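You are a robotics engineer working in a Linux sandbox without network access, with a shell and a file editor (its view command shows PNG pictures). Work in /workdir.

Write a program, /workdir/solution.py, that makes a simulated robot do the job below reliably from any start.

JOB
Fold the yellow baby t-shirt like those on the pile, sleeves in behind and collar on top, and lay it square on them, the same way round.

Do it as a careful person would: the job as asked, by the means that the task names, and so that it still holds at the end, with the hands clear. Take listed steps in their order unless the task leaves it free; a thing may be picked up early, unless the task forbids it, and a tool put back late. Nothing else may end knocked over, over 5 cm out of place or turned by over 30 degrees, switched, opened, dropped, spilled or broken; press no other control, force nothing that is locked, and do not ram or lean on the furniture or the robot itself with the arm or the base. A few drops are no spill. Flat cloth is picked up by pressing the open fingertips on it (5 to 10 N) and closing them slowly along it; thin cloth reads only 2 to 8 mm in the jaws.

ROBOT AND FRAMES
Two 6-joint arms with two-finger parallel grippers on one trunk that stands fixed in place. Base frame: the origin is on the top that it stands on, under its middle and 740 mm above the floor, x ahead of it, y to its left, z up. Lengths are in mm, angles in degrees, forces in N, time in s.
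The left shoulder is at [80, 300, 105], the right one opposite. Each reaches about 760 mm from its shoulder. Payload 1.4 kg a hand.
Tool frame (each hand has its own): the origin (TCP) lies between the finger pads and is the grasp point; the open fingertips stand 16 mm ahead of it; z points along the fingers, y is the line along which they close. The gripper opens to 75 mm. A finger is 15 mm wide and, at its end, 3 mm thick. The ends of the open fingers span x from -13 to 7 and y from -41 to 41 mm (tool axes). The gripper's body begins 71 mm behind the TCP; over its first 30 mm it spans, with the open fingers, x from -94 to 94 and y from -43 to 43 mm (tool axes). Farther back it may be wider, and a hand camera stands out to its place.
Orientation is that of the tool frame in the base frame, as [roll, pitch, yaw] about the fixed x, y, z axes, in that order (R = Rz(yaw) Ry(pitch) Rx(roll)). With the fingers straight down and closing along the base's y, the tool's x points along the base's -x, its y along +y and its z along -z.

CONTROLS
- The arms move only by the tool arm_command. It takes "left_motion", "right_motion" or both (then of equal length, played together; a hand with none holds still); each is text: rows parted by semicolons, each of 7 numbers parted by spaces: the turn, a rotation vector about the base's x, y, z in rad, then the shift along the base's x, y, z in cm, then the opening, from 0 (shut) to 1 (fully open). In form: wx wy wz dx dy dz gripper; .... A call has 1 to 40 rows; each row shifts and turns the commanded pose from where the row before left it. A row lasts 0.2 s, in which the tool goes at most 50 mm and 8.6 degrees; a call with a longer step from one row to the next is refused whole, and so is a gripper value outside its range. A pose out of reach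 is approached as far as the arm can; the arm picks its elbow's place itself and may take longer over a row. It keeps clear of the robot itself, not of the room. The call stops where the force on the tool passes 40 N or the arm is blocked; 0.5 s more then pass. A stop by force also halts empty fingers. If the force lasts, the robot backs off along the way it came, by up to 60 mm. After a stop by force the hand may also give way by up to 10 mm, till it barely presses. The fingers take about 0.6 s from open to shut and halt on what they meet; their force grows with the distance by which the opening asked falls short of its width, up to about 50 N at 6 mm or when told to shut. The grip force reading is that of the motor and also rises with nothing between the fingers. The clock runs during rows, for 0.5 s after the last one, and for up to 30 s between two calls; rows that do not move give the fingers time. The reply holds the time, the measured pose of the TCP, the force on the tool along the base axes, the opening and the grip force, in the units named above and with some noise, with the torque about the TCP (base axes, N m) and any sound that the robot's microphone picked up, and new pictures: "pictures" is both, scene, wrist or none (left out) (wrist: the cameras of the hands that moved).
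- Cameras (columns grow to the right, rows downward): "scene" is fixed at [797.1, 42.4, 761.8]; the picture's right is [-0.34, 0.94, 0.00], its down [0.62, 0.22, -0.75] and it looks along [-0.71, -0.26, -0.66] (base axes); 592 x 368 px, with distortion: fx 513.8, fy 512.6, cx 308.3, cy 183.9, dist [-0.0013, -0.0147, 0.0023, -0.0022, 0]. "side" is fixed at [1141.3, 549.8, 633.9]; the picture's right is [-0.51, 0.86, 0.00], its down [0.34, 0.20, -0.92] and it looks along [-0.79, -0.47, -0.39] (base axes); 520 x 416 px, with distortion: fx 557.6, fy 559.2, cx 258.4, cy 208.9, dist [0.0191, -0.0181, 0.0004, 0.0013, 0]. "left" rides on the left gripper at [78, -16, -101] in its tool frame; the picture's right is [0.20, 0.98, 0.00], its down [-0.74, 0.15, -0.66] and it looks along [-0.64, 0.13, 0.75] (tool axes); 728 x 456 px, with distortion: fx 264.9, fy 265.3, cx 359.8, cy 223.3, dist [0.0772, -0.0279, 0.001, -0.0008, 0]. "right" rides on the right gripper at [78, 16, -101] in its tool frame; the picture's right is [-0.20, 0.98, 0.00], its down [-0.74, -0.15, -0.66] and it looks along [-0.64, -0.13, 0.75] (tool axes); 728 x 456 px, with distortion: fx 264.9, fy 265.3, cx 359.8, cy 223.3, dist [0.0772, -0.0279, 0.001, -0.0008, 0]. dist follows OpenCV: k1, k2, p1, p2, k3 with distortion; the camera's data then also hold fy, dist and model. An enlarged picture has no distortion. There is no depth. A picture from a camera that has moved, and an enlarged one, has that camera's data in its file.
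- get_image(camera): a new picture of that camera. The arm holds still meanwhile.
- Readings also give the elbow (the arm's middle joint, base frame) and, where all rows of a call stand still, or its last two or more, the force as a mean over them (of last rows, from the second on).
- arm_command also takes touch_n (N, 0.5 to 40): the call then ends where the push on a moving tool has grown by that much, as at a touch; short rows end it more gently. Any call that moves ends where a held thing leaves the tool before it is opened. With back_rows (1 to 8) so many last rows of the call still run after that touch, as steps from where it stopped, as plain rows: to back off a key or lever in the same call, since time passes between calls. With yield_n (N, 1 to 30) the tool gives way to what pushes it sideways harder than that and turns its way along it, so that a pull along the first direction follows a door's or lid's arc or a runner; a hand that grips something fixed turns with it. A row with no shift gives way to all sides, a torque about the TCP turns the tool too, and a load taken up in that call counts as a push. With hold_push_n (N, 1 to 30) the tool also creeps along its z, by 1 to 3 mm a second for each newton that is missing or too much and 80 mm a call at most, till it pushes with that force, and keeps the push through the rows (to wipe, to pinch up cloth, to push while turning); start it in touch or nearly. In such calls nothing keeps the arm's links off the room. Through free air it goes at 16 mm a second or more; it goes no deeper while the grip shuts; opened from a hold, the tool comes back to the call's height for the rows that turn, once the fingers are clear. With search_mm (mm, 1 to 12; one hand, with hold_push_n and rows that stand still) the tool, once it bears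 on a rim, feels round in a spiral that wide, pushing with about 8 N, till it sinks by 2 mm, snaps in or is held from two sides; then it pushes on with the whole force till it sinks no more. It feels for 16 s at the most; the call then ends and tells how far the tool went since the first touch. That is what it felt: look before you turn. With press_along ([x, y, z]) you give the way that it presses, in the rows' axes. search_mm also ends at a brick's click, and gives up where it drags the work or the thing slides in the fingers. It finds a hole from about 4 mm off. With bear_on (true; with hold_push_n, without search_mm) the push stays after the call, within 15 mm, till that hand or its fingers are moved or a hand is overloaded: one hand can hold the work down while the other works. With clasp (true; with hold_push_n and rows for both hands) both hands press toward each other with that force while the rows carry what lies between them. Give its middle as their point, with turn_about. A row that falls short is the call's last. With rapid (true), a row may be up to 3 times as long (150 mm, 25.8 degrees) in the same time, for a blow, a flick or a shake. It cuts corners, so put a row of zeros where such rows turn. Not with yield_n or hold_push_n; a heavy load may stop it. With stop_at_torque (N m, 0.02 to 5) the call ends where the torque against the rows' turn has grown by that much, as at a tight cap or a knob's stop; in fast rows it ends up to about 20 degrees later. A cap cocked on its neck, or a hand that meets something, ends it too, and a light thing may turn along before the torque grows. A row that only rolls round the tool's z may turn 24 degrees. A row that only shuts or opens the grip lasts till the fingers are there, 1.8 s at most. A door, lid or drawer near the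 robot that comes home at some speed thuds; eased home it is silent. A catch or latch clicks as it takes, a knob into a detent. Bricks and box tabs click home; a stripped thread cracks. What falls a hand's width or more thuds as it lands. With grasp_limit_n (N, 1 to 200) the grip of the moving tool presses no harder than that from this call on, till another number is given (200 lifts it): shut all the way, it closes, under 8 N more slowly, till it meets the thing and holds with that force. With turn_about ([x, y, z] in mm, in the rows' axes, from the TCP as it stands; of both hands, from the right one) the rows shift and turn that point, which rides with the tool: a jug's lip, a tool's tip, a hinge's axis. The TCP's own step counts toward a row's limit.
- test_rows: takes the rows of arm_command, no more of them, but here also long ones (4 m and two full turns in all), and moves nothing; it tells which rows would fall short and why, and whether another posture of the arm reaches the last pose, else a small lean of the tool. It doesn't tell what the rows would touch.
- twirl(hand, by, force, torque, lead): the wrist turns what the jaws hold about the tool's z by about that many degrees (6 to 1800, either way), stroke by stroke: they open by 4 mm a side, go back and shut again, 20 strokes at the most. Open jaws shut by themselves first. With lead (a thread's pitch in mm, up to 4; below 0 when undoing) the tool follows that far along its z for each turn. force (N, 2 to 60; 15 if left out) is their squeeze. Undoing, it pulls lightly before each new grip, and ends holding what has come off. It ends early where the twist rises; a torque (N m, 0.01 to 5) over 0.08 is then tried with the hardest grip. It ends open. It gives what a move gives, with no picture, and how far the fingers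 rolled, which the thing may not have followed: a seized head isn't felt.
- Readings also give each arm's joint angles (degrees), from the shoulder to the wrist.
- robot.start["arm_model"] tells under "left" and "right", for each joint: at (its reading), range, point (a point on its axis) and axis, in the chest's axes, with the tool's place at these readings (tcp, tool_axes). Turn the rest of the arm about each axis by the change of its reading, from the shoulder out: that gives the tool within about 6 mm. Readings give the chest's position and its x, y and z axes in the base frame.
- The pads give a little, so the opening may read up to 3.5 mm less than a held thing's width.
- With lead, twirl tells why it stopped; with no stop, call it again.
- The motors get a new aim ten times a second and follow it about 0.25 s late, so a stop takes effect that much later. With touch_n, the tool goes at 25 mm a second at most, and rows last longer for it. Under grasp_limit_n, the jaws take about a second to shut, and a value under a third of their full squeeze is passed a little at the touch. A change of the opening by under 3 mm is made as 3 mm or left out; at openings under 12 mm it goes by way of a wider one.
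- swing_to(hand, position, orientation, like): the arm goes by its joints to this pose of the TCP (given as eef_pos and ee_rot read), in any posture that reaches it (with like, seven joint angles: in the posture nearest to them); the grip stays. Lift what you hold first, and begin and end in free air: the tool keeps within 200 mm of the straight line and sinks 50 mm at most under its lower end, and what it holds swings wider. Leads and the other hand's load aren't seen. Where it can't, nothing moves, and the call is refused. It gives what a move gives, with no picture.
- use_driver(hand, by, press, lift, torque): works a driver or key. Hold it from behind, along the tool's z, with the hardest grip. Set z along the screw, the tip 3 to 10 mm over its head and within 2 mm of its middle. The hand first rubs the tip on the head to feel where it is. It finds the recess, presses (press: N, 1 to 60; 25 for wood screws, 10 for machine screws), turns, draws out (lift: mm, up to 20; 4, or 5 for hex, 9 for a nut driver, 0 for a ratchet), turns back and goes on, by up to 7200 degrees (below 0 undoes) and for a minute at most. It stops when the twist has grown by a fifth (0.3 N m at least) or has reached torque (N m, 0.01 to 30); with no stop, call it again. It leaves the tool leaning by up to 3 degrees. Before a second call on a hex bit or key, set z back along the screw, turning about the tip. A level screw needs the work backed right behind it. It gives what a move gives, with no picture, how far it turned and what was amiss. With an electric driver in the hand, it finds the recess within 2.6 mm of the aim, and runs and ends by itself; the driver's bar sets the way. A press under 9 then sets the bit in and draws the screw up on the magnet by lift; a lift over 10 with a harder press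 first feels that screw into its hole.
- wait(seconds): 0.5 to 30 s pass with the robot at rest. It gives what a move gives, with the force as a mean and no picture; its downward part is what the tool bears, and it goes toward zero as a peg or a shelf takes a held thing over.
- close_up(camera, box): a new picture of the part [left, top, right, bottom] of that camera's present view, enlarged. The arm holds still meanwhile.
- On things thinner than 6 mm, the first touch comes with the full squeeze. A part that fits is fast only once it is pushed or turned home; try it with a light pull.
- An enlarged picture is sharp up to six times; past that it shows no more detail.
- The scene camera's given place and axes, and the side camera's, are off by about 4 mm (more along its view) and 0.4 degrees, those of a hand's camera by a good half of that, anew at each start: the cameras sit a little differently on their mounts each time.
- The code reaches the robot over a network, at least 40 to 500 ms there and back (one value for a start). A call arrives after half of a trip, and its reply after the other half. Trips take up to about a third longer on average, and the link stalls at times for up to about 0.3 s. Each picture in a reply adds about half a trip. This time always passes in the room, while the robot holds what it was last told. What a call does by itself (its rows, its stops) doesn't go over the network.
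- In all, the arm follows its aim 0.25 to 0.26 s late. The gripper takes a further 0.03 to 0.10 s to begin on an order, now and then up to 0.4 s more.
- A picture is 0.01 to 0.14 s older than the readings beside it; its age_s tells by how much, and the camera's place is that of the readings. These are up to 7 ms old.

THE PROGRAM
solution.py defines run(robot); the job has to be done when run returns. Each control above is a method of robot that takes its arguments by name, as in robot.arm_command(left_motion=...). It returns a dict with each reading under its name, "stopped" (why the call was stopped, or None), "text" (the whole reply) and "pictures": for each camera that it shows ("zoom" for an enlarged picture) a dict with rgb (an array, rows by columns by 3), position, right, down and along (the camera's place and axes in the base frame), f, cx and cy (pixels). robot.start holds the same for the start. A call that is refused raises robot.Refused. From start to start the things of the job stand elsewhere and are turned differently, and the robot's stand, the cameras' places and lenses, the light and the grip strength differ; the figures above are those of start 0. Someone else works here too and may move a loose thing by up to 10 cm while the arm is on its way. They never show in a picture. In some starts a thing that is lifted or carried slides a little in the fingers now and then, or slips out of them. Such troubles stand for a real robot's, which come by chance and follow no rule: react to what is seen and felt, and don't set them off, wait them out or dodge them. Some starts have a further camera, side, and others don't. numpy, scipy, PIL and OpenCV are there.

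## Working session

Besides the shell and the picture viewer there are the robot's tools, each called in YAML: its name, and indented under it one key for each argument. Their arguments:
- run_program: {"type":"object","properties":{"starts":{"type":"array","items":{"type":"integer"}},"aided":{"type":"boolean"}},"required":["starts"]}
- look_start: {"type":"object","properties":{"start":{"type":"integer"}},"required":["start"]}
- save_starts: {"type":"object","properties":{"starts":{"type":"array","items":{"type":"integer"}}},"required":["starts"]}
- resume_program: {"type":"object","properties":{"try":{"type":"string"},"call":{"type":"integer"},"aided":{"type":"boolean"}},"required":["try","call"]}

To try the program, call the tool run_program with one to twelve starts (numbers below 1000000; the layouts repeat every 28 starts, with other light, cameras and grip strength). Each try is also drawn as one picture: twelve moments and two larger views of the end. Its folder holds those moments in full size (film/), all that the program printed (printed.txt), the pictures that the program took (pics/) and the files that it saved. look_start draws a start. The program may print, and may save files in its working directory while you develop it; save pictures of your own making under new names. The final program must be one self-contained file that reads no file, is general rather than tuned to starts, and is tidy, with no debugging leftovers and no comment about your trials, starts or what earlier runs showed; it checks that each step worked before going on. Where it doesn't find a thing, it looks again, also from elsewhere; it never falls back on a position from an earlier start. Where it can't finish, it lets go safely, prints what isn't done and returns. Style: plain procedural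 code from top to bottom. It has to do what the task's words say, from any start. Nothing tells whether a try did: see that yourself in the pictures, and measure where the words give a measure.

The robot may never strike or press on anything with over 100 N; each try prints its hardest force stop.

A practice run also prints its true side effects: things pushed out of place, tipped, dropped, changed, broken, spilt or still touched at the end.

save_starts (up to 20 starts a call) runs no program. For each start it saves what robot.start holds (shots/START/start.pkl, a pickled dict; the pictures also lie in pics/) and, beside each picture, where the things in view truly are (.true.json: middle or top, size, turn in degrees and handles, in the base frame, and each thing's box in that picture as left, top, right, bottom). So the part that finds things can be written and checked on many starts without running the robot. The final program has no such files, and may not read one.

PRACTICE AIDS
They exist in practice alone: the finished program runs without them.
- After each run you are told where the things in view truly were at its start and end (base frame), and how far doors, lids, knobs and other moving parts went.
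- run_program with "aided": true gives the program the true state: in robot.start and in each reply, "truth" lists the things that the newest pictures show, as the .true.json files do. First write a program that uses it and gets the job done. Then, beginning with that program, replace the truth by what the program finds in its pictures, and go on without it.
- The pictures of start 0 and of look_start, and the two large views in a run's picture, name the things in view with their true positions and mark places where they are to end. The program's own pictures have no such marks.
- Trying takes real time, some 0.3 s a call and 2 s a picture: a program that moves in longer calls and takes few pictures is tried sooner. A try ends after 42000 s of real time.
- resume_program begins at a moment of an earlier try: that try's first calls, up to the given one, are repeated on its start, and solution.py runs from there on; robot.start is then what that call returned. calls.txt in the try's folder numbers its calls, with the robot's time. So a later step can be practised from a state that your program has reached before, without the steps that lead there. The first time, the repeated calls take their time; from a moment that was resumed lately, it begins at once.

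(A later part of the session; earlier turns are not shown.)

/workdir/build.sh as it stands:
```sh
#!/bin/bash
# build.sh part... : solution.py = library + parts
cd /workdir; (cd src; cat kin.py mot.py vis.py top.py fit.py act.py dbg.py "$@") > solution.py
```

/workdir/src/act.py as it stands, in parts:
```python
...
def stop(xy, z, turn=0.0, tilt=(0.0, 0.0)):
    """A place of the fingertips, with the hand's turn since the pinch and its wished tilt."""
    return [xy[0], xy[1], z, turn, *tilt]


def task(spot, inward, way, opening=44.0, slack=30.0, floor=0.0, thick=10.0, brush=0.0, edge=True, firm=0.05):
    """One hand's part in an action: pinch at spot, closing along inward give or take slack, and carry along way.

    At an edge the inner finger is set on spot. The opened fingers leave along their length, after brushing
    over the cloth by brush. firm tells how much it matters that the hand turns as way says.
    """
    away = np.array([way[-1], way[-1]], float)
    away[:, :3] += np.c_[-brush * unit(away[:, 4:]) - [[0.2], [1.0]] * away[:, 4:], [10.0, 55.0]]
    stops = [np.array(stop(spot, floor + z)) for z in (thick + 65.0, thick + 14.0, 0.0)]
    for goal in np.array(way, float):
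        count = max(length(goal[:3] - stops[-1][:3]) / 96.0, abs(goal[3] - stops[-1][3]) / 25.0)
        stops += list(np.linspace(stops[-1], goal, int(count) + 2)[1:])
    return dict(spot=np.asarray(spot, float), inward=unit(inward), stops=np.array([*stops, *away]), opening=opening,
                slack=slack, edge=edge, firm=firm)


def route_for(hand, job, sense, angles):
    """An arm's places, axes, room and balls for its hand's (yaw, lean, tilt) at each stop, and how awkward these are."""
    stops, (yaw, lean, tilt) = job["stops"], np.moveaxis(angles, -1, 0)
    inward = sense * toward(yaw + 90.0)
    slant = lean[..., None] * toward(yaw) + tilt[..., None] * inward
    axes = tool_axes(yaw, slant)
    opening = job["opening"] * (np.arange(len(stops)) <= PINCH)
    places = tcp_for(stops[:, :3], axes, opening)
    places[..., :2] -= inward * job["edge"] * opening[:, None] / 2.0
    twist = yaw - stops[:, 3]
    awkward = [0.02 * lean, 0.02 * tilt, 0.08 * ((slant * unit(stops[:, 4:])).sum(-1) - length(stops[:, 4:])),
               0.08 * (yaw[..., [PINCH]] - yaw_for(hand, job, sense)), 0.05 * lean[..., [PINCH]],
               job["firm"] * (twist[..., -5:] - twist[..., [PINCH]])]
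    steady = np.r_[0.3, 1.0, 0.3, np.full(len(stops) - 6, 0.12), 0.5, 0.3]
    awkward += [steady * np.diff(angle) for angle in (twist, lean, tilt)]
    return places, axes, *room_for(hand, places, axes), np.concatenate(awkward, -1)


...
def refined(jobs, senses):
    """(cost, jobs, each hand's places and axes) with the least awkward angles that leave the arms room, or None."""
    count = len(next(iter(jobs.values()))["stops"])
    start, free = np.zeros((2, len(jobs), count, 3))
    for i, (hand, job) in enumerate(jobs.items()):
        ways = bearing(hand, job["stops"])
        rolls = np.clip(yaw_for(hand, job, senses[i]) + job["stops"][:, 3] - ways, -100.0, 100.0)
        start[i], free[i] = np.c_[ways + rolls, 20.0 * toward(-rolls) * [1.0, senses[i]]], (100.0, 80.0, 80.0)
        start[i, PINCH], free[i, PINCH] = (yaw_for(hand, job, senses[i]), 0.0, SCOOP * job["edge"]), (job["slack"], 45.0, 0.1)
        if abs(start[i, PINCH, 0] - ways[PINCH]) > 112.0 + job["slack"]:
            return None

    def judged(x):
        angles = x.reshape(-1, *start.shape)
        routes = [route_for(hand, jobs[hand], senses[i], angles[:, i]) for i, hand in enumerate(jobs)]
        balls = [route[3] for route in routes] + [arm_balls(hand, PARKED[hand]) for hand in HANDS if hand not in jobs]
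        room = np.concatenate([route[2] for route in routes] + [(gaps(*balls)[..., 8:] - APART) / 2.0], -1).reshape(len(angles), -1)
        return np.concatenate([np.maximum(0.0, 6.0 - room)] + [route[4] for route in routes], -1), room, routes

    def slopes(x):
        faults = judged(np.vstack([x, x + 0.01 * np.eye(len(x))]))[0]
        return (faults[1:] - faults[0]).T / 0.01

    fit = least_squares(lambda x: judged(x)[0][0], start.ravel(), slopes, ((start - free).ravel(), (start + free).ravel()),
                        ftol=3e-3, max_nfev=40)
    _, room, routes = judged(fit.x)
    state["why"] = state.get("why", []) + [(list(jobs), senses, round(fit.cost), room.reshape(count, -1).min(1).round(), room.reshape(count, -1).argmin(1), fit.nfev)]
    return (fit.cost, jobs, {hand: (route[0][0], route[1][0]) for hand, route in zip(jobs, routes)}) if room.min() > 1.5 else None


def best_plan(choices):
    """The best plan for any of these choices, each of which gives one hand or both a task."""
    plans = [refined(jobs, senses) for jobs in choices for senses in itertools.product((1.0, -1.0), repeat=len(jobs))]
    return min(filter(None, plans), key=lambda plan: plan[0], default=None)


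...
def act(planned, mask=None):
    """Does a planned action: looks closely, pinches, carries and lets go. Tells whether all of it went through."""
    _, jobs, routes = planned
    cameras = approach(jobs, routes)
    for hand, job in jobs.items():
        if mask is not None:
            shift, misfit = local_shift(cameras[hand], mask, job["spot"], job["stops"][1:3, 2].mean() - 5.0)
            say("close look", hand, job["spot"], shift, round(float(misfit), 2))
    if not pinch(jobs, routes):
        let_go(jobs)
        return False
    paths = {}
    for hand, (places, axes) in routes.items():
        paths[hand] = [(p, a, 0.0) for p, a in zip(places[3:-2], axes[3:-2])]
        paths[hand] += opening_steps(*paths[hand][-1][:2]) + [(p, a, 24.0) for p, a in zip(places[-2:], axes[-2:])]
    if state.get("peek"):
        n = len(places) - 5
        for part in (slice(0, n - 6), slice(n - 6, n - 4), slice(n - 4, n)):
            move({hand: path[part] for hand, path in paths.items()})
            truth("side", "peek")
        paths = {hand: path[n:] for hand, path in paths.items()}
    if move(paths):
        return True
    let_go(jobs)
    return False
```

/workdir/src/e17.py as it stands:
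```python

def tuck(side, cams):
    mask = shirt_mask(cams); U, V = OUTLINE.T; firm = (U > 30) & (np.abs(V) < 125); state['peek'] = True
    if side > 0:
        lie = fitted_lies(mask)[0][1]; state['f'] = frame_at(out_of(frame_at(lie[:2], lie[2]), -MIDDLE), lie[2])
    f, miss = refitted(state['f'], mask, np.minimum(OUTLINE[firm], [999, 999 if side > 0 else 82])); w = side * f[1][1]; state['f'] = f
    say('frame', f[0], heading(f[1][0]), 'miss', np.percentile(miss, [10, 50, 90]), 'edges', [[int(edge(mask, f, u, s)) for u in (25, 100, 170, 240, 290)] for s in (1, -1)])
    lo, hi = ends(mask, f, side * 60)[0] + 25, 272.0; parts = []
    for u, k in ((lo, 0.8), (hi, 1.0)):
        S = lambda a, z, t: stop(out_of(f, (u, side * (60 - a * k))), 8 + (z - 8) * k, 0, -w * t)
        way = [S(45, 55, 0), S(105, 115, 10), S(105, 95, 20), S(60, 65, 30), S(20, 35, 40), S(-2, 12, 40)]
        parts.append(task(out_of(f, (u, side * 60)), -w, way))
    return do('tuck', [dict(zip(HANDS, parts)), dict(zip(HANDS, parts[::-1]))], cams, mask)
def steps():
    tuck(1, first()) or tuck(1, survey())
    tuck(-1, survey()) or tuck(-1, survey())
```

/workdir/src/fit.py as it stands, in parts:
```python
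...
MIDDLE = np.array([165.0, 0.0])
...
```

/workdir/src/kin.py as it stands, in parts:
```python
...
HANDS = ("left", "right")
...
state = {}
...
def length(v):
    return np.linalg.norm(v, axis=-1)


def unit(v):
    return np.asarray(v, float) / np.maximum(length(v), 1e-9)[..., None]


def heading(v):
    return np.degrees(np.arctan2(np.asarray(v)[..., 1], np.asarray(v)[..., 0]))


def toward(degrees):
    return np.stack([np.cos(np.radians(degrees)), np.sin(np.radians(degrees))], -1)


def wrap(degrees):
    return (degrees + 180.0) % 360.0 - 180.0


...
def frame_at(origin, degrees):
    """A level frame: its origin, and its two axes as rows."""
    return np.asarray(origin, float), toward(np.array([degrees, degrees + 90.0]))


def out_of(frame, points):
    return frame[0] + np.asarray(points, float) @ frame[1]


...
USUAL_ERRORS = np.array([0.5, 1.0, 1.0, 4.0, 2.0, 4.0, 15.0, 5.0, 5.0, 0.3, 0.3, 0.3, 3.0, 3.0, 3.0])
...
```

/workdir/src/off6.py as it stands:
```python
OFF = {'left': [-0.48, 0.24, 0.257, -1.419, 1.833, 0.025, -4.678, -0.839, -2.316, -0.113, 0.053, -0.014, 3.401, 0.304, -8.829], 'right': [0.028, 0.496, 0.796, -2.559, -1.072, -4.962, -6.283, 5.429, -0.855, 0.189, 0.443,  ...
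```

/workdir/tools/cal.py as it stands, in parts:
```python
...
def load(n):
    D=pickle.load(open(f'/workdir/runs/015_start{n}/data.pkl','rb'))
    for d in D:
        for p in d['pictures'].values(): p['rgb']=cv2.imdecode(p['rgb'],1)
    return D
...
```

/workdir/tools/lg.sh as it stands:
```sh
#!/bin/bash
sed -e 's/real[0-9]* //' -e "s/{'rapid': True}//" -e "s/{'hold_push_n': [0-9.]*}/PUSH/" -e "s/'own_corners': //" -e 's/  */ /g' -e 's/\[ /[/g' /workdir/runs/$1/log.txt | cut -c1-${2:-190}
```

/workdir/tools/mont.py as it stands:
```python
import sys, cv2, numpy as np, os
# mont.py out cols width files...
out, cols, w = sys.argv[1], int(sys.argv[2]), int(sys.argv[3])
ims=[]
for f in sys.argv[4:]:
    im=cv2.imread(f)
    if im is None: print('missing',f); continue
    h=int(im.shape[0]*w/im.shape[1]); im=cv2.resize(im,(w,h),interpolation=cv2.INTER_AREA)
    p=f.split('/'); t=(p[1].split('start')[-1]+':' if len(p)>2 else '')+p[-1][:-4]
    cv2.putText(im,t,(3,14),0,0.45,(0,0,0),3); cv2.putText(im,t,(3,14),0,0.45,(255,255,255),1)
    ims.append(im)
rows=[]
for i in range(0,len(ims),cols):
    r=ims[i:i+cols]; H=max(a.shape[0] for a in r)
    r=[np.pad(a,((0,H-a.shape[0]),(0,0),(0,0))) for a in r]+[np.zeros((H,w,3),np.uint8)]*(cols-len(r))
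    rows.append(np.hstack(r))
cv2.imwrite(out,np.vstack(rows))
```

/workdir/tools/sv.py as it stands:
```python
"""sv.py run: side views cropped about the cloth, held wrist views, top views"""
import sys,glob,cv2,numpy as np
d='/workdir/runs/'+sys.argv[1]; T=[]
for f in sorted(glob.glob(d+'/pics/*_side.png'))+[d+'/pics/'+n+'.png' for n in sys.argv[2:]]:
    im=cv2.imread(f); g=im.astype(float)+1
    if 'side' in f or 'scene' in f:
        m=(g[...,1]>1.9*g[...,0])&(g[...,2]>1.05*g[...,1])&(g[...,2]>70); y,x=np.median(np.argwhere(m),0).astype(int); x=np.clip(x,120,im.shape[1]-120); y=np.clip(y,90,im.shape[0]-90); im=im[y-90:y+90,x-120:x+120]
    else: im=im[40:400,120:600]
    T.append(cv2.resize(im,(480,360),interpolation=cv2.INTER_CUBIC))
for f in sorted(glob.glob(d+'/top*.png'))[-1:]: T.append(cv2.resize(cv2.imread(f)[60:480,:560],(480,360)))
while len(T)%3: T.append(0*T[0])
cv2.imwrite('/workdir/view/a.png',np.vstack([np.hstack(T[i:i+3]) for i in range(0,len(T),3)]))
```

resume_program:
  try: "020_start6"
  call: 51
  aided: true

```text
start 6: the program crashed; ended at 148 s after 4 calls; force stops 0; side effects: wr tee is still touched; picture: runs/035_start6/film.png
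truly, at the start (base frame, mm): baby t-shirt middle [324.0, -192.0, 28.0], its own corners (two of the hem, then the upper outer ends) [[347.0, -171.0, 1.0], [314.0, -150.0, 1.0], [268.0, -218.0, 1.0], [384.0, -113.0, 24.0]], the middle of its top edge [387.0, -243.0, 8.0], 25% lying open; folded baby t-shirt middle [275.0, 166.0, 30.0], turned 95.0 degrees; folded baby t-shirt middle [279.0, 164.0, 10.0], turned 92.0 degrees
truly, at the end (base frame, mm): baby t-shirt middle [329.0, -104.0, 7.0], its own corners (two of the hem, then the upper outer ends) [[172.0, -194.0, 2.0], [171.0, -12.0, 5.0], [399.0, 46.0, 7.0], [381.0, -241.0, 1.0]], the middle of its top edge [479.0, -97.0, 2.0], 79% lying open; folded baby t-shirt middle [276.0, 184.0, 10.0], turned 91.0 degrees; folded baby t-shirt middle [291.0, 194.0, 30.0], turned 92.0 degrees
Traceback (most recent call last):
  File "solution.py", line 844, in run
    try: steps()
         ~~~~~^^
  File "solution.py", line 863, in steps
    tuck(1, first()) or tuck(1, survey())
    ~~~~^^^^^^^^^^^^
  File "solution.py", line 861, in tuck
    return do('tuck', [dict(zip(HANDS, parts)), dict(zip(HANDS, parts[::-1]))], cams, mask)
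  File "solution.py", line 836, in do
    state['did'] = p[1]; say(tag, 'cost', p[0]); ok = act(p, mask); say(tag, 'ok', ok)
                                                      ~~~^^^^^^^^^
  File "solution.py", line 776, in act
    move({hand: path[part] for hand, path in paths.items()})
    ~~~~^^^^^^^^^^^^^^^^^^^^^^^^^^^^^^^^^^^^^^^^^^^^^^^^^^^^
  File "solution.py", line 255, in move
    steps += [(np.zeros(3), np.zeros(3), steps[-1][2])] * rest
                                         ~~~~~^^^^
IndexError: list index out of range
```

```bash
cd /workdir; R=$(ls runs|tail -1); tools/lg.sh $R; python3 tools/sv.py $R; python3 tools/mont.py view/b.png 3 500 runs/$R/top*.png
```

```text
frame [149.5 -104. ] 0.16986019909686595 miss [-12.5 -2.4 4.3] edges [[119, 122, 121, 153, 125], [-108, -129, -134, -164, -136]]
KEPT 1 tuck area 78849 {'top_z': 32.0, [[168, -193, 5], [158, 20, 2], [382, 44, 1], [380, -242, 1]], 'lies_open': 0.84, 'neck': [472, -108, 2]}
tuck cost 10.229135869461555
 t141.9 n26 l [180 -17 76] lag[2 -5 0] F[1 -1 1] w44.2 | r [421 -19 82] lag[2 -2 -4] F[-5 -3 -2] w44.5 
close look left [182. -43.9] [1. 0.] 0.0
close look right [421.3 -43.2] [-24. -24.] 0.55
 t143.6 n2 l [179 -19 25] lag[3 -3 1] F[0 -1 2] w44.2 | r [418 -22 28] lag[5 0 -1] F[6 4 0] w44.5 
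 t144.8 n2 l [180 -21 2] lag[3 -4 0] F[0 0 2] w44.2 | r [421 -22 8] lag[6 2 -5] F[-1 0 1] w44.5 
 inner finger off left [-1. 1.3] along [0. -1. 0.]
 inner finger off right [-2.3 -1.1] along [-0.1 -1. -0. ]
 t147.8 n11 l [188 -35 -2] lag[-3 -7 -5] F[-1 5 10] w4.3 | r [426 -29 -5] lag[-1 -9 -5] F[2 5 8] w4.5 {'hold_push_n': 9.0, 'press_along': [0, 0, -1]} 
```

View /workdir/view/a.png

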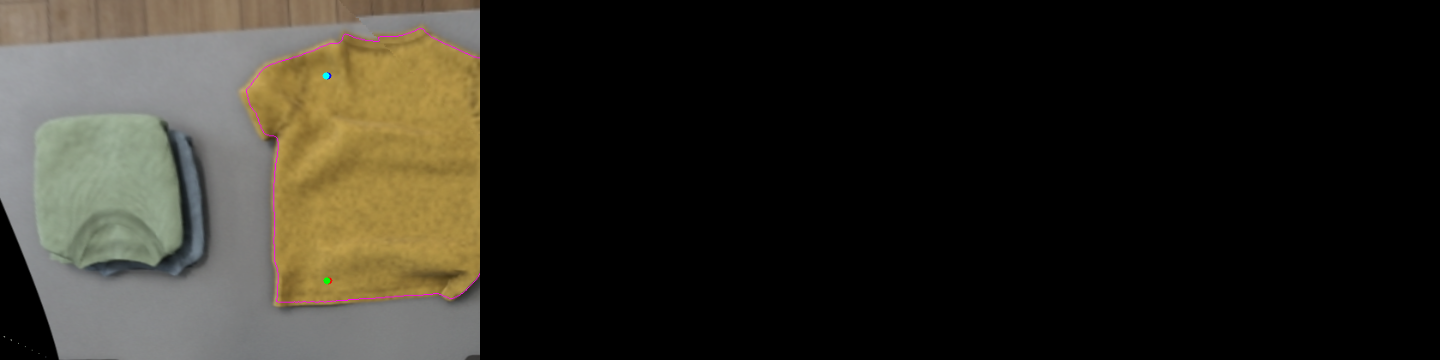

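View /workdir/view/b.png

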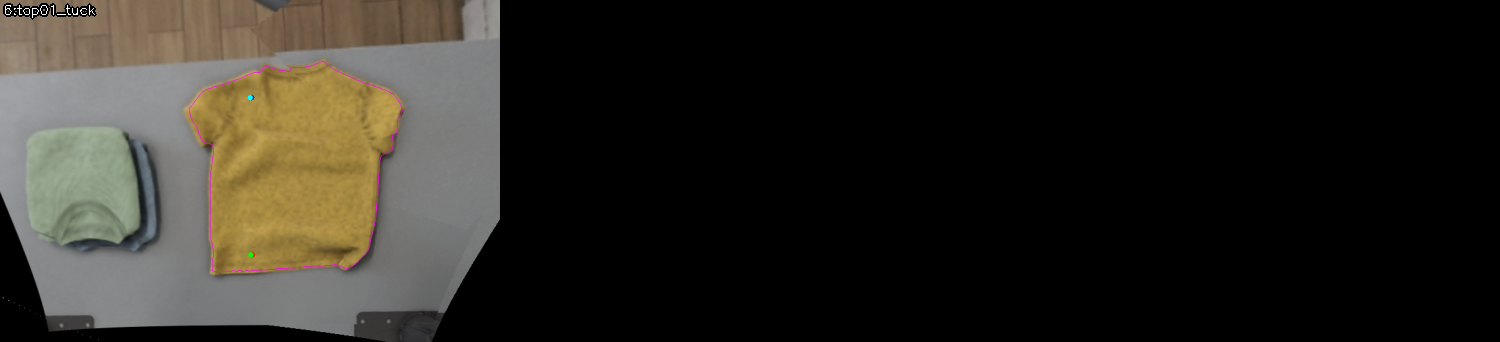

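```bash
cd /workdir; python3 - <<'E'
s=open('src/act.py').read()
s=s.replace("""        for part in (slice(0, n - 6), slice(n - 6, n - 4), slice(n - 4, n)):
""","""        cuts = [0] + [n - k for k in state["peek"]]
        for part in map(slice, cuts, cuts[1:]):
""").replace("paths = {hand: path[n:] for","paths = {hand: path[cuts[-1]:] for")
open('src/act.py','w').write(s)
E
sed -i "s/state\['peek'\] = True/state['peek'] = (4, 0)/" src/e17.py
./build.sh off6.py ex.py e17.py
```

```text
(no output)
```

resume_program:
  try: "020_start6"
  call: 51
  aided: true

```text
start 6: the program ran to its end; ended at 182 s after 21 calls; force stops 0; side effects: none; picture: runs/036_start6/film.png
truly, at the start (base frame, mm): baby t-shirt middle [324.0, -192.0, 28.0], its own corners (two of the hem, then the upper outer ends) [[347.0, -171.0, 1.0], [314.0, -150.0, 1.0], [268.0, -218.0, 1.0], [384.0, -113.0, 24.0]], the middle of its top edge [387.0, -243.0, 8.0], 25% lying open; folded baby t-shirt middle [275.0, 166.0, 30.0], turned 95.0 degrees; folded baby t-shirt middle [279.0, 164.0, 10.0], turned 92.0 degrees
truly, at the end (base frame, mm): baby t-shirt middle [338.0, -106.0, 10.0], its own corners (two of the hem, then the upper outer ends) [[179.0, -177.0, 13.0], [167.0, -65.0, 2.0], [439.0, -100.0, 2.0], [412.0, -115.0, 1.0]], the middle of its top edge [468.0, -102.0, 24.0], 53% lying open; folded baby t-shirt middle [291.0, 194.0, 30.0], turned 92.0 degrees
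real 185
```

```bash
cd /workdir; R=$(ls runs|tail -1); tools/lg.sh $R; python3 tools/sv.py $R; python3 tools/mont.py view/b.png 3 500 runs/$R/top*.png
```

```text
frame [149.5 -104. ] 0.16986019909686595 miss [-12.5 -2.4 4.3] edges [[119, 122, 121, 153, 125], [-108, -129, -134, -164, -136]]
KEPT 1 tuck area 78849 {'top_z': 32.0, [[168, -193, 5], [158, 20, 2], [382, 44, 1], [380, -242, 1]], 'lies_open': 0.84, 'neck': [472, -108, 2]}
tuck cost 10.229135869461555
 t141.9 n26 l [180 -18 77] lag[2 -5 0] F[0 0 2] w44.2 | r [421 -18 82] lag[2 -2 -4] F[-5 -3 -2] w44.5 
close look left [182. -43.9] [1. 0.] 0.0
close look right [421.3 -43.2] [-24. -24.] 0.55
 t143.3 n2 l [178 -15 25] lag[4 -7 0] F[0 0 2] w44.2 | r [414 -24 28] lag[8 3 -1] F[6 3 -1] w44.5 
 t144.5 n2 l [181 -24 1] lag[3 -4 0] F[0 0 2] w44.2 | r [424 -20 8] lag[6 2 -5] F[0 0 1] w44.5 
 inner finger off left [0. -2.3] along [0. -1. 0.]
 inner finger off right [0.3 1. ] along [-0.1 -1. -0. ]
 t147.4 n11 l [189 -38 -2] lag[-4 -7 -5] F[-1 5 10] w3.0 | r [429 -27 -5] lag[-1 -9 -5] F[2 5 9] w4.0 {'hold_push_n': 9.0, 'press_along': [0, 0, -1]} 
 t148.9 n4 l [184 -126 93] lag[-2 -2 2] F[0 0 -2] w3.0 | r [423 -145 117] lag[-1 -3 1] F[0 0 -2] w4.0 
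TRUTH peek {'centre': [327, -158, 45], 'top_z': 145.0, [[172, -199, 2], [165, -116, 59], [432, -123, 38], [382, -241, 1]], 'lies_open': 0.41, 'neck': [476, -145, 51]}
 t151.3 n7 l [180 -33 6] lag[2 -9 6] F[1 -2 0] w3.0 | r [412 -44 19] lag[10 3 -1] F[-1 0 2] w4.0 
TRUTH peek {'centre': [324, -118, 9], 'top_z': 48.0, [[162, -191, 2], [160, -59, 2], [438, -97, 3], [378, -240, 1]], 'lies_open': 0.67, 'neck': [478, -101, 5]}
 t153.3 n5 l [186 -9 70] lag[-4 6 -2] F[-2 1 -2] w24.0 | r [420 3 74] lag[1 -4 0] F[-3 -4 -1] w24.0 
tuck ok True
 t158.1 n20 l [343 13 436] lag[2 -1 -1] F[-2 0 -5] w0.0 | r [346 -157 388] lag[1 1 2] F[-1 1 -2] w0.0 
frame [152.3 -97.9] -3.691915840040507 miss [-6.2 0.3 6.6] edges [[82, 76, 75, 97, 104], [-111, -120, -118, -145, -131]]
KEPT 2 tuck area 66434 {'top_z': 38.0, [[162, -191, 2], [159, -60, 1], [438, -97, 3], [378, -240, 1]], 'lies_open': 0.71, 'neck': [479, -101, 2]}
tuck cost 62.830998497125
 t164.9 n19 l [406 -194 82] lag[4 -1 0] F[-2 3 -1] w44.2 | r [169 -180 79] lag[0 0 -1] F[1 1 1] w44.2 
close look left [419.9 -175.3] [4. -1.] 0.02
close look right [176.6 -159.6] [-5. 2.] 0.01
 t166.5 n2 l [411 -198 33] lag[-1 3 -2] F[-2 3 -1] w44.2 | r [167 -182 29] lag[1 2 -2] F[0 1 1] w44.2 
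 t167.6 n2 l [410 -191 7] lag[1 -1 0] F[2 -5 4] w44.2 | r [168 -182 6] lag[2 3 -3] F[0 1 0] w44.2 
 inner finger off left [-1.3 3.9] along [0.4 0.9 0. ]
 inner finger off right [-0.9 -2. ] along [0.4 0.9 0. ]
 t170.5 n11 l [423 -192 4] lag[-5 15 -5] F[0 -5 8] w3.5 | r [173 -169 -3] lag[2 7 -5] F[-2 -4 14] w2.9 {'hold_push_n': 9.0, 'press_along': [0, 0, -1]} 
 t172.0 n4 l [431 -80 112] lag[-4 9 9] F[1 0 0] w3.5 | r [184 -77 98] lag[-2 2 -2] F[0 -2 -2] w2.7 
TRUTH peek {'centre': [340, -69, 41], 'top_z': 119.0, [[185, -79, 110], [167, -65, 2], [438, -99, 2], [417, -113, 17]], 'lies_open': 0.3, 'neck': [476, -64, 33]}
 t174.4 n7 l [415 -169 11] lag[4 -8 7] F[-1 0 2] w3.5 | r [175 -165 15] lag[1 4 -3] F[0 0 1] w2.7 
TRUTH peek {'centre': [338, -105, 11], 'top_z': 41.0, [[181, -168, 25], [167, -65, 2], [439, -101, 2], [412, -116, 1]], 'lies_open': 0.51, 'neck': [458, -101, 29]}
 t176.6 n5 l [416 -215 64] lag[1 -2 10] F[2 -3 1] w23.7 | r [176 -201 68] lag[-2 0 -1] F[-2 2 -1] w23.7 
tuck ok True
 t181.4 n20 l [347 11 426] lag[-2 1 8] F[2 0 0] w0.0 | r [346 -156 392] lag[1 0 -1] F[1 0 2] w0.0 
KEPT 3 end area 49399 {'top_z': 37.0, [[179, -177, 13], [167, -65, 2], [439, -100, 2], [412, -115, 1]], 'lies_open': 0.53, 'neck': [468, -102, 24]}
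TRUTH {'centre': [338, -106, 10], 'top_z': 37.0, [[179, -177, 13], [167, -65, 2], [439, -100, 2], [412, -115, 1]], 'lies_open': 0.53, 'neck': [468, -102, 24]}
```

View /workdir/view/a.png

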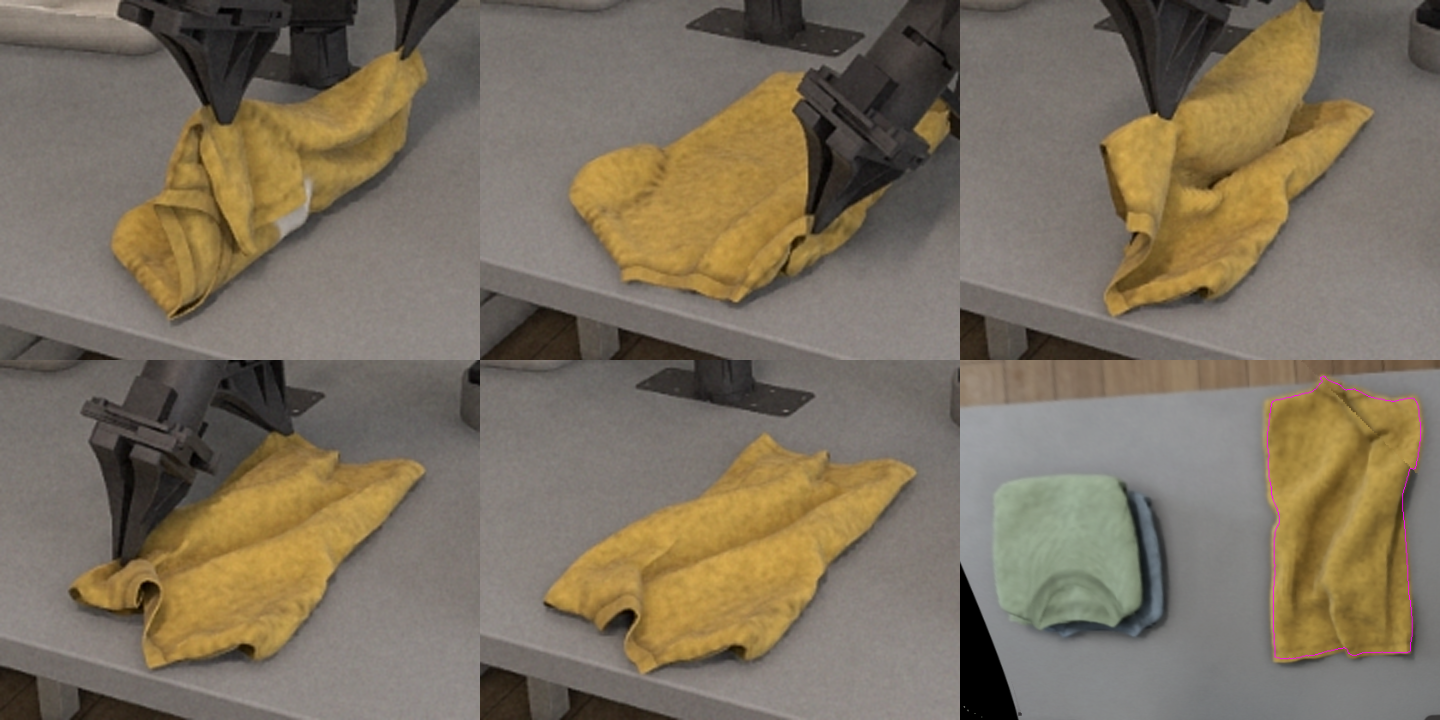

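View /workdir/view/b.png

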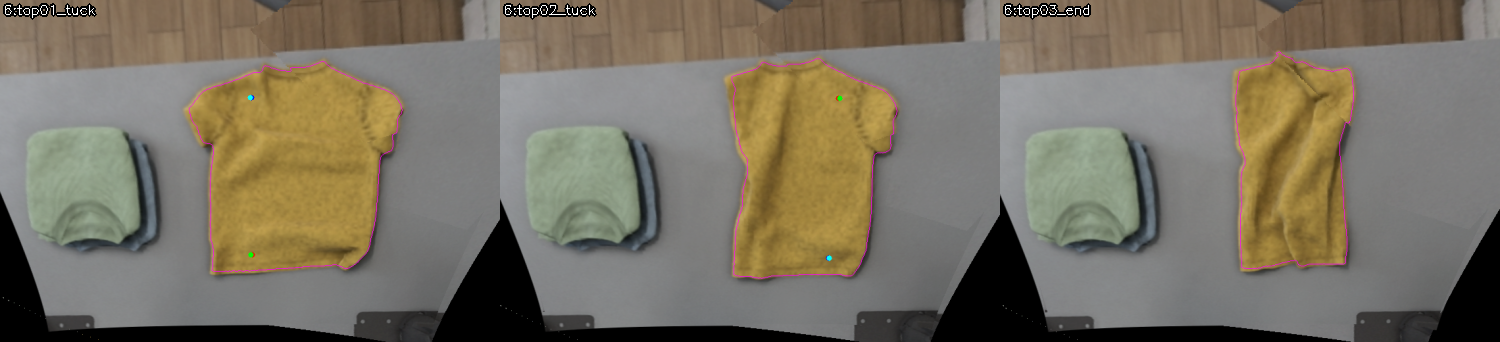

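```bash
cd /workdir
cat /tmp/L.py; cp /tmp/L.py tools/L.py; python3 -c "
import json;d=json.load(open('tools/piles.json'));print(d if len(str(d))<2500 else str(d)[:2500])"; nproc; cat tools/errors.json | head -c 600
```

```text
import numpy as np, pickle, sys, cv2
src=''.join(open('/workdir/src/'+f+'.py').read() for f in ('kin','mot','vis','top','fit','act','dbg','off6'))
exec(src)
state['errors']={h:np.array(OFF[h]) for h in HANDS}
def say(*a): print(*a)
[[0, 265, 149, 90], [1, 275, 183, 97], [2, 259, 213, 91], [3, 320, 184, 92], [4, 232, 225, 95], [5, 239, 199, 91], [6, 275, 166, 95], [7, 125, -557, -89], [8, 270, 173, 87], [9, 288, 192, 90], [10, 223, 217, 90], [11, 244, 263, 98], [12, 224, 141, 90], [13, 300, 166, 94], [14, 186, -504, -82], [15, 287, 167, 95], [16, 300, 190, 89], [17, 270, 141, 95], [18, 275, 144, 87], [19, 139, -537, -86], [20, 302, 163, 85], [21, 306, 208, 90], [22, 279, 180, 96], [23], [24, 276, 258, 96], [25, 237, 199, 90], [26, 328, 161, 92], [27, 252, 256, 95]]
2
{"0": {"left": [0.082, 0.215, 1.011, -3.065, -0.751, 2.135, -7.755, 0.085, 2.173, 0.043, -0.015, -0.031, -1.531, 2.318, -2.521], "right": [0.203, 0.691, 0.336, 4.191, -0.282, 1.933, 19.71, -3.817, -7.592, -0.028, 0.32, -0.028, 1.773, 2.025, -8.605]}, "2": {"left": [0.738, 0.57, 0.361, -1.434, -2.437, -1.707, -3.791, 3.785, -0.27, -0.182, -0.031, -0.025, 5.419, 0.153, -8.455], "right": [-0.583, 1.142, 0.289, -0.402, 2.278, 1.831, 0.432, -4.643, -2.718, 0.107, -0.047, 0.044, 1.007, -1.446, -7.16]}, "5": {"left": [0.235, 0.014, 1.361, -2.846, -0.363, 2.93, -5.226, -2.572, 1.929, -0.272, 0.833, 0.
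```

```bash
cd /workdir; cat > src/fold.py <<'E'


# ---------------------------------------------------------------- the actions on the shirt

def either_way(parts):
    return [dict(zip(HANDS, parts)), dict(zip(HANDS, parts[::-1]))]


def lay_choices(spots, inwards, normal, apart, hang, end, goal):
    """Lifts the edge between two spots till the shirt hangs, turns its normal to goal, and draws it down to end."""
    choices, middle = [], np.mean(spots, 0)
    for turn in (wrap(goal - normal) + np.array([0.0, -360.0, 360.0])):
        parts = []
        for spot, inward in zip(spots, inwards):
            top = end - hang * toward(goal)
            way = [(middle, 80.0, 0.0, 0.0), ((middle + top) / 2, 0.7 * hang, 0.15, 0.0), (0.3 * middle + 0.7 * top, hang + 20.0, 0.5, 0.0), (top, hang + 25.0, 1.0, 0.0), (top, hang - 5.0, 1.0, 0.0),
                   (end - 60.0 * toward(goal), 30.0, 1.0, 0.0), (end, 8.0, 1.0, 10.0)]
            parts.append(task(spot, inward, [stop(xy + apart / 2 * toward(heading(spot - middle) + share * turn), z, share * turn, -tilt * toward(goal))
                                             for xy, z, share, tilt in way], slack=50.0, brush=10.0))
        if abs(turn) < 200.0:
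            choices += either_way(parts)
    return choices


def tuck_choices(frame, side, lo=25.0, hi=285.0):
    parts, out = [], side * frame[1][1]
    for u, k, pull in ((lo, 0.8, -4.0), (hi, 1.0, 4.0)):
        way = [stop(out_of(frame, (u + pull, side * (60.0 - a * k))), 8.0 + (z - 8.0) * k, 0.0, -out * tilt)
               for a, z, tilt in ((45, 55, 0), (95, 105, 10), (95, 88, 20), (55, 60, 30), (18, 33, 40), (-4, 12, 40))]
        parts.append(task(out_of(frame, (u, side * 60.0)), -out, way))
    return either_way(parts)


def z_choices(frame, pile, u=280.0):
    """pile: origin in the pile's middle, first axis toward its collar."""
    parts, turn = [], wrap(heading(pile[1][0]) - heading(frame[1][0]))
    for side in (1.0, -1.0):
        start, top = out_of(frame, (u, 0.0)), out_of(pile, (55.0, 0.0))
        way = [stop(xy + side * 58.0 * toward(heading(frame[1][1]) + share * turn), z, share * turn) for xy, z, share in (
            (out_of(frame, (u - 45.0, 0.0)), 55.0, 0.0), (out_of(frame, (u - 180.0, 0.0)), 250.0, 0.0), (out_of(frame, (u - 180.0, 0.0)), 330.0, 0.3), (top, 345.0, 1.0))]
        way += [stop(out_of(pile, (a, side * 58.0)), z, turn, -tilt * pile[1][0]) for a, z, tilt in ((55, 310, 0), (-20, 255, 0), (-90, 185, 0), (-55, 145, 0), (10, 100, 0), (55, 64, 10))]
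        parts.append(task(out_of(frame, (u, side * 58.0)), -side * frame[1][1], way, 50.0, 40.0, thick=25.0))
    return either_way(parts)
E
sed -i "s/'act','dbg'/'act','fold','dbg'/" tools/L.py; sed -i 's/act.py dbg.py/act.py fold.py dbg.py/' build.sh
cat > /tmp/f1.py <<'E'
exec(open('/workdir/tools/L.py').read())
state['errors']={h:0*USUAL_ERRORS for h in HANDS}
def c(ch):
    p=best_plan(ch); return '  --' if p is None else '%4d'%p[0]
for hd in eval(sys.argv[1]):
  for x,y in ((270,-140),(300,-140),(270,-80),(300,-80)):
    f=frame_at((x,y),hd); f=frame_at(out_of(f,-MIDDLE),hd); t=time.time()
    print(hd,x,y,'tuck',c(tuck_choices(f,1)),c(tuck_choices(f,-1)),'z',c(z_choices(f,frame_at((275,166),185))),round(time.time()-t),flush=True)
E
export OMP_NUM_THREADS=1 OPENBLAS_NUM_THREADS=1; (python3 /tmp/f1.py '(90,105)' > /tmp/o1 & python3 /tmp/f1.py '(75,-90)' > /tmp/o2; wait); cat /tmp/o1 /tmp/o2
```

```text
Traceback (most recent call last):
  File "/tmp/f1.py", line 8, in <module>
    print(hd,x,y,'tuck',c(tuck_choices(f,1)),c(tuck_choices(f,-1)),'z',c(z_choices(f,frame_at((275,166),185))),round(time.time()-t),flush=True)
                                                                       ~^^^^^^^^^^^^^^^^^^^^^^^^^^^^^^^^^^^^^^
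  File "/tmp/f1.py", line 4, in c
    p=best_plan(ch); return '  --' if p is None else '%4d'%p[0]
  File "<string>", line 698, in best_plan
  File "<string>", line 673, in refined
ValueError: could not broadcast input array from shape (23,3) into shape (22,3)
Traceback (most recent call last):
  File "/tmp/f1.py", line 8, in <module>
    print(hd,x,y,'tuck',c(tuck_choices(f,1)),c(tuck_choices(f,-1)),'z',c(z_choices(f,frame_at((275,166),185))),round(time.time()-t),flush=True)
                                                                       ~^^^^^^^^^^^^^^^^^^^^^^^^^^^^^^^^^^^^^^
  File "/tmp/f1.py", line 4, in c
    p=best_plan(ch); return '  --' if p is None else '%4d'%p[0]
  File "<string>", line 698, in best_plan
  File "<string>", line 673, in refined
ValueError: could not broadcast input array from shape (23,3) into shape (22,3)
```

```bash
cd /workdir; mkdir -p old/v4; cp src/*.py old/v4/; rm src/e[0-9]*.py src/lib0.py; python3 - <<'E'
s=open('src/act.py').read()
a=s.index('def task('); b=s.index('def route_for')
s=s[:a]+'''def tasks(spots, inwards, ways, opening=44.0, slack=30.0, floor=0.0, thick=10.0, brush=0.0, edge=True, firm=0.05):
    """The parts of an action, one for a hand: pinch at spot, closing along inward give or take slack, and carry along way.

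    With edge the inner finger is set on spot. The opened fingers leave along their length, after brushing
    over the cloth by brush. firm tells how much it matters that the hand turns as way says.
    """
    ways = np.swapaxes(np.array(ways, float), 0, 1)
    stops = [np.array([stop(spot, floor + z) for spot in spots]) for z in (thick + 65.0, thick + 14.0, 0.0)]
    for goal in ways:
        count = max(length((goal - stops[-1])[:, :3]).max() / 110.0, np.abs(goal - stops[-1])[:, 3].max() / 25.0)
        stops += list(np.linspace(stops[-1], goal, int(count) + 2)[1:])
    for share, rise in ((0.2, 10.0), (1.0, 55.0)):
        stops.append(goal + [stop(-brush * unit(tilt) - share * tilt, rise) for tilt in goal[:, 4:]])
    return [dict(spot=np.asarray(spot, float), inward=unit(inward), stops=own, opening=opening, slack=slack, edge=edge, firm=firm)
            for spot, inward, own in zip(spots, inwards, np.swapaxes(stops, 0, 1))]


'''+s[b:]
a=s.index('def best_plan('); b=s.index('    return min(filter(None, plans)')
s=s[:a]+'''def best_plan(actions):
    """The best plan for any of these actions, with either hand in either part, or None."""
    plans = [refined(dict(zip(hands, parts)), senses) for parts in actions for hands in itertools.permutations(HANDS, len(parts))
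             for senses in itertools.product((1.0, -1.0), repeat=len(parts))]
'''+s[b:]
s=s.replace('''    start, free = np.zeros((2, len(jobs), count, 3))
''','''    if len(jobs) == 2 and unit((jobs["left"]["stops"] - jobs["right"]["stops"])[:, :2])[:, 1].min() < -0.75:
        return None
    start, free = np.zeros((2, len(jobs), count, 3))
''')
open('src/act.py','w').write(s)
E
cat > src/fold.py <<'E'


# ---------------------------------------------------------------- the actions on the shirt

def laying(spots, inwards, normal, apart, hang, end, goal):
    """Ways to lift the edge between two spots till the shirt hangs, turn its normal to goal, and draw it down to end."""
    middle, top = np.mean(spots, 0), end - hang * toward(goal)
    way = [(middle, 80.0, 0.0, 0.0), ((middle + top) / 2, 0.7 * hang, 0.15, 0.0), (0.3 * middle + 0.7 * top, hang + 20.0, 0.5, 0.0),
           (top, hang + 25.0, 1.0, 0.0), (top, hang - 5.0, 1.0, 0.0), (end - 60.0 * toward(goal), 30.0, 1.0, 0.0), (end, 8.0, 1.0, 10.0)]
    return [tasks(spots, inwards, [[stop(xy + apart / 2 * toward(heading(spot - middle) + share * turn), z, share * turn, -tilt * toward(goal))
                                    for xy, z, share, tilt in way] for spot in spots], slack=50.0, brush=10.0)
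            for turn in wrap(goal - normal) + np.array([0.0, -360.0, 360.0]) if abs(turn) < 200.0]


def tucking(frame, side, lo=25.0, hi=285.0):
    out = side * frame[1][1]
    ways = [[stop(out_of(frame, (u, side * (60.0 - a * k))), 8.0 + (z - 8.0) * k, 0.0, -out * tilt)
             for a, z, tilt in ((45, 55, 0), (95, 105, 10), (95, 88, 20), (55, 60, 30), (18, 33, 40), (-4, 12, 40))]
            for u, k in ((lo - 4.0, 0.8), (hi + 4.0, 1.0))]
    return [tasks(out_of(frame, [(lo, side * 60.0), (hi, side * 60.0)]), [-out, -out], ways)]


def stacking(frame, pile, u=280.0):
    """pile: origin in the pile's middle, first axis toward its collar."""
    ways, turn = [], wrap(heading(pile[1][0]) - heading(frame[1][0]))
    for side in (1.0, -1.0):
        top = out_of(pile, (55.0, 0.0))
        way = [stop(xy + side * 58.0 * toward(heading(frame[1][1]) + share * turn), z, share * turn) for xy, z, share in (
            (out_of(frame, (u - 45.0, 0.0)), 55.0, 0.0), (out_of(frame, (u - 180.0, 0.0)), 250.0, 0.0), (out_of(frame, (u - 180.0, 0.0)), 330.0, 0.3), (top, 345.0, 1.0))]
        ways.append(way + [stop(out_of(pile, (a, side * 58.0)), z, turn, -tilt * pile[1][0]) for a, z, tilt in ((55, 310, 0), (-20, 255, 0), (-90, 185, 0), (-55, 145, 0), (10, 100, 0), (55, 64, 10))])
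    return [tasks(out_of(frame, [(u, 58.0), (u, -58.0)]), [-frame[1][1], frame[1][1]], ways, 50.0, 40.0, thick=25.0)]
E
sed -i 's/tuck_choices/tucking/g; s/z_choices/stacking/' /tmp/f1.py
export OMP_NUM_THREADS=1 OPENBLAS_NUM_THREADS=1; (python3 /tmp/f1.py '(90,105)' > /tmp/o1 & python3 /tmp/f1.py '(75,-90)' > /tmp/o2; wait); cat /tmp/o1 /tmp/o2
```

```text
90 270 -140 tuck   48   16 z   26 7
90 300 -140 tuck   21   19 z   28 8
90 270 -80 tuck   23   16 z   22 4
90 300 -80 tuck   11   18 z   28 8
105 270 -140 tuck   16   15 z   22 3
105 300 -140 tuck    8   17 z   28 4
105 270 -80 tuck   19   16 z   19 4
105 300 -80 tuck    8   19 z   22 8
75 270 -140 tuck   --   19 z   37 5
75 300 -140 tuck   47   23 z   29 5
75 270 -80 tuck   26   17 z   23 5
75 300 -80 tuck   12   21 z   25 5
-90 270 -140 tuck   17   51 z   32 5
-90 300 -140 tuck   19   17 z   35 5
-90 270 -80 tuck   16   17 z   29 6
-90 300 -80 tuck   17    8 z   38 5
```

```bash
cd /workdir; cat > /tmp/f2.py <<'E'
exec(open('/workdir/tools/L.py').read())
state['errors']={h:0*USUAL_ERRORS for h in HANDS}
def c(ch):
    p=best_plan(ch); return '  --' if p is None else '%4d'%p[0]
def fr(x,y,hd): return frame_at(out_of(frame_at((x,y),hd),-MIDDLE),hd)
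if sys.argv[1]=='z':
  for p in json.load(open('/workdir/tools/piles.json')):
    if len(p)>1 and p[2]>0:
        y=min(p[2]-280,-60); P=frame_at(p[1:3],p[3]+90)
        print(p,c(stacking(fr(285,y,95),P)),c(stacking(fr(285,y,-85),P)),flush=True)
else:
  for hd in range(-180,180,30):
    f=fr(290,-130,hd); spots=out_of(f,[(22,100),(22,-100)]); inw=[f[1][0]-f[1][1],f[1][0]+f[1][1]]; t=time.time()
    print(hd,*[c(laying(spots,inw,hd+180,200,305,out_of(fr(290,-120,g),(22,0)),g+180)) for g in (95,-85,0,45,-45)],round(time.time()-t),flush=True)
E
export OMP_NUM_THREADS=1 OPENBLAS_NUM_THREADS=1; (python3 /tmp/f2.py z > /tmp/o1 & python3 /tmp/f2.py l > /tmp/o2; wait); cat /tmp/o1 /tmp/o2
```

```text
[0, 265, 149, 90]   24   34
[1, 275, 183, 97]   27  100
[2, 259, 213, 91]   39   --
[3, 320, 184, 92]   21   36
[4, 232, 225, 95]   --   --
[5, 239, 199, 91]   --   --
[6, 275, 166, 95]   28   42
[8, 270, 173, 87]   22   44
[9, 288, 192, 90]   26   37
[10, 223, 217, 90]   --   --
[11, 244, 263, 98]   --   --
[12, 224, 141, 90]   39   --
[13, 300, 166, 94]   27   32
[15, 287, 167, 95]   27   32
[16, 300, 190, 89]   25   35
[17, 270, 141, 95]   30   30
[18, 275, 144, 87]   26   34
[20, 302, 163, 85]   25   33
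[21, 306, 208, 90]   23   36
[22, 279, 180, 96]   27   47
[24, 276, 258, 96]   26   --
[25, 237, 199, 90]   --   --
[26, 328, 161, 92]   22   32
[27, 252, 256, 95]   --   --
-180   37   28   --   55   65 10
-150   42   25   --   61   66 20
-120   42   23   48   56   48 45
-90   54   22   36   36   26 24
-60   91   27   29   31   23 19
-30  214   --   66   82   39 18
0   --   --   --   90   84 19
30   65   --   47   24   41 20
60   --   --   --   --   -- 12
90   --   --   --   --   -- 34
120   55   61   --   82  143 24
150   41   37   --   60   97 10
```

```bash
cd /workdir; cat > /tmp/f3.py <<'E'
exec(open('/tmp/f2.py').read().split('if sys.argv')[0])
np.set_printoptions(precision=0)
exec(sys.argv[1])
E
python3 /tmp/f3.py '
for p in ([11, 244, 263, 98],[5, 239, 199, 91]):
    y=min(p[2]-280,-60); P=frame_at(p[1:3],p[3]+90); print(c(stacking(fr(285,y,95),P))); why()
for hd in (90,0):
    f=fr(290,-130,hd); spots=out_of(f,[(22,100),(22,-100)]); inw=[f[1][0]-f[1][1],f[1][0]+f[1][1]]
    print(c(laying(spots,inw,hd+180,200,305,out_of(fr(290,-120,95),(22,0)),275))); why()
' | sed 's/\.//g; s/  */ /g'
```

```text
 --
WHY ['right', 'left'] (10, 10) 861 [ 6 5 3 3 5 5 -1 5 5 5 4 4 -19 -19 5 5 5 2 1 2 -1] [ 5 5 5 15 27 5 16 3 16 3 3 6 13 13 6 6 6 6 17 17 13] 21
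WHY ['right', 'left'] (10, -10) 218 [ 6 5 4 6 6 6 6 6 6 6 6 5 -8 -4 6 6 6 6 3 4 4] [ 5 5 5 27 30 30 16 16 16 34 13 13 13 13 13 6 6 27 17 17 13] 40
WHY ['right', 'left'] (-10, 10) 2439 [ 6 7 7 6 7 10 6 5 4 6 5 5 -43 -36 5 6 6 8 4 4 -1] [27 15 15 15 15 15 3 3 16 15 15 13 13 13 13 15 6 13 17 17 13] 19
WHY ['right', 'left'] (-10, -10) 219 [ 6 6 13 5 6 6 5 6 5 6 5 2 -8 -3 5 6 5 6 4 4 4] [27 27 27 27 27 33 33 33 3 13 13 13 13 13 13 5 5 5 17 17 13] 29
 --
WHY ['right', 'left'] (10, 10) 619 [ 5 3 -1 4 6 6 5 5 2 4 5 3 -16 -12 5 5 5 5 2 2 1] [ 5 5 5 5 30 30 34 3 3 3 3 13 13 13 13 6 30 30 17 17 13] 28
WHY ['right', 'left'] (10, -10) 302 [ 6 2 -3 6 5 5 3 4 3 4 5 1 -4 -0 6 6 6 6 3 4 7] [32 5 5 27 30 30 30 3 3 3 13 13 13 13 13 6 6 17 17 17 17] 38
WHY ['right', 'left'] (-10, 10) 2755 [ 6 6 6 6 6 7 6 6 6 6 5 4 -40 -42 5 7 6 6 3 3 2] [15 15 15 15 15 15 16 29 16 3 3 13 13 13 13 6 33 33 17 17 13] 22
WHY ['right', 'left'] (-10, -10) 210 [ 6 5 9 5 6 6 4 5 4 6 5 2 -4 1 6 6 16 7 3 4 7] [27 27 26 27 27 27 29 29 3 16 13 13 13 13 13 6 31 17 17 17 13] 39
 --
WHY ['left', 'right'] (10, 10) 230 [ 6 3 -9 9 16 20 17 6 6 6 19 10 6 6 6 6 6] [32 32 32 27 27 27 3 3 16 16 27 27 27 27 27 27 27] 33
WHY ['left', 'right'] (10, -10) 205 [ 6 3 -8 6 7 6 7 6 6 6 6 6 6 9 7 6 6] [32 32 32 32 15 15 15 13 15 15 15 15 15 15 27 27 27] 31
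WHY ['left', 'right'] (-10, 10) 2548 [ 4 -8 -37 4 7 15 9 6 6 6 17 10 6 7 6 6 5] [27 2 6 5 27 3 3 3 16 16 3 27 27 27 35 31 31] 12
WHY ['left', 'right'] (-10, -10) 2385 [ 5 -7 -36 4 6 6 7 6 6 6 6 6 6 6 6 6 6] [ 5 5 6 5 5 15 15 13 15 15 15 15 15 5 5 31 6] 12
WHY ['right', 'left'] (10, 10) 1125 [ 2 -12 -16 1 6 7 6 6 6 6 12 10 6 5 6 6 5] [15 15 15 15 3 3 3 3 3 3 3 15 15 7 15 15 30] 9
WHY ['right', 'left'] (10, -10) 362 [ 5 3 -11 6 6 7 6 6 6 6 11 8 6 6 6 5 6] [ 3 16 16 16 3 3 3 3 3 3 30 30 30 7 7 7 16] 27
WHY ['right', 'left'] (-10, 10) 1233 [ 2 -12 -16 1 6 6 6 6 6 6 12 10 6 6 6 5 6] [15 15 15 15 3 3 3 16 3 3 3 15 15 15 7 27 16] 13
WHY ['right', 'left'] (-10, -10) 484 [ 3 -1 -11 5 6 6 6 6 6 6 8 11 12 6 6 5 6] [ 3 7 16 3 3 3 3 3 3 3 3 3 27 27 7 7 16] 20
 --
WHY ['left', 'right'] (10, 10) 100 [ 1 3 3 3 6 6 6 6 6 6 6 19 14 6 8 8 6 5] [17 17 17 13 13 13 13 3 3 3 16 8 8 27 27 34 35 27] 17
WHY ['left', 'right'] (10, -10) 482 [ -2 -8 -13 4 6 6 6 6 6 6 6 6 6 6 6 6 6 5] [17 17 17 17 13 13 13 3 3 3 16 13 13 15 15 15 15 27] 20
WHY ['left', 'right'] (-10, 10) 148 [1 3 3 3 6 6 6 6 6 6 6 6 6 6 6 6 6 5] [13 17 17 13 13 13 13 3 3 5 3 5 5 5 5 5 35 5] 17
WHY ['left', 'right'] (-10, -10) 616 [ -4 -10 -12 -0 5 6 6 6 6 6 6 6 6 6 6 5 5 4] [17 17 17 17 13 13 3 3 3 5 16 5 27 5 5 35 35 35] 17
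```

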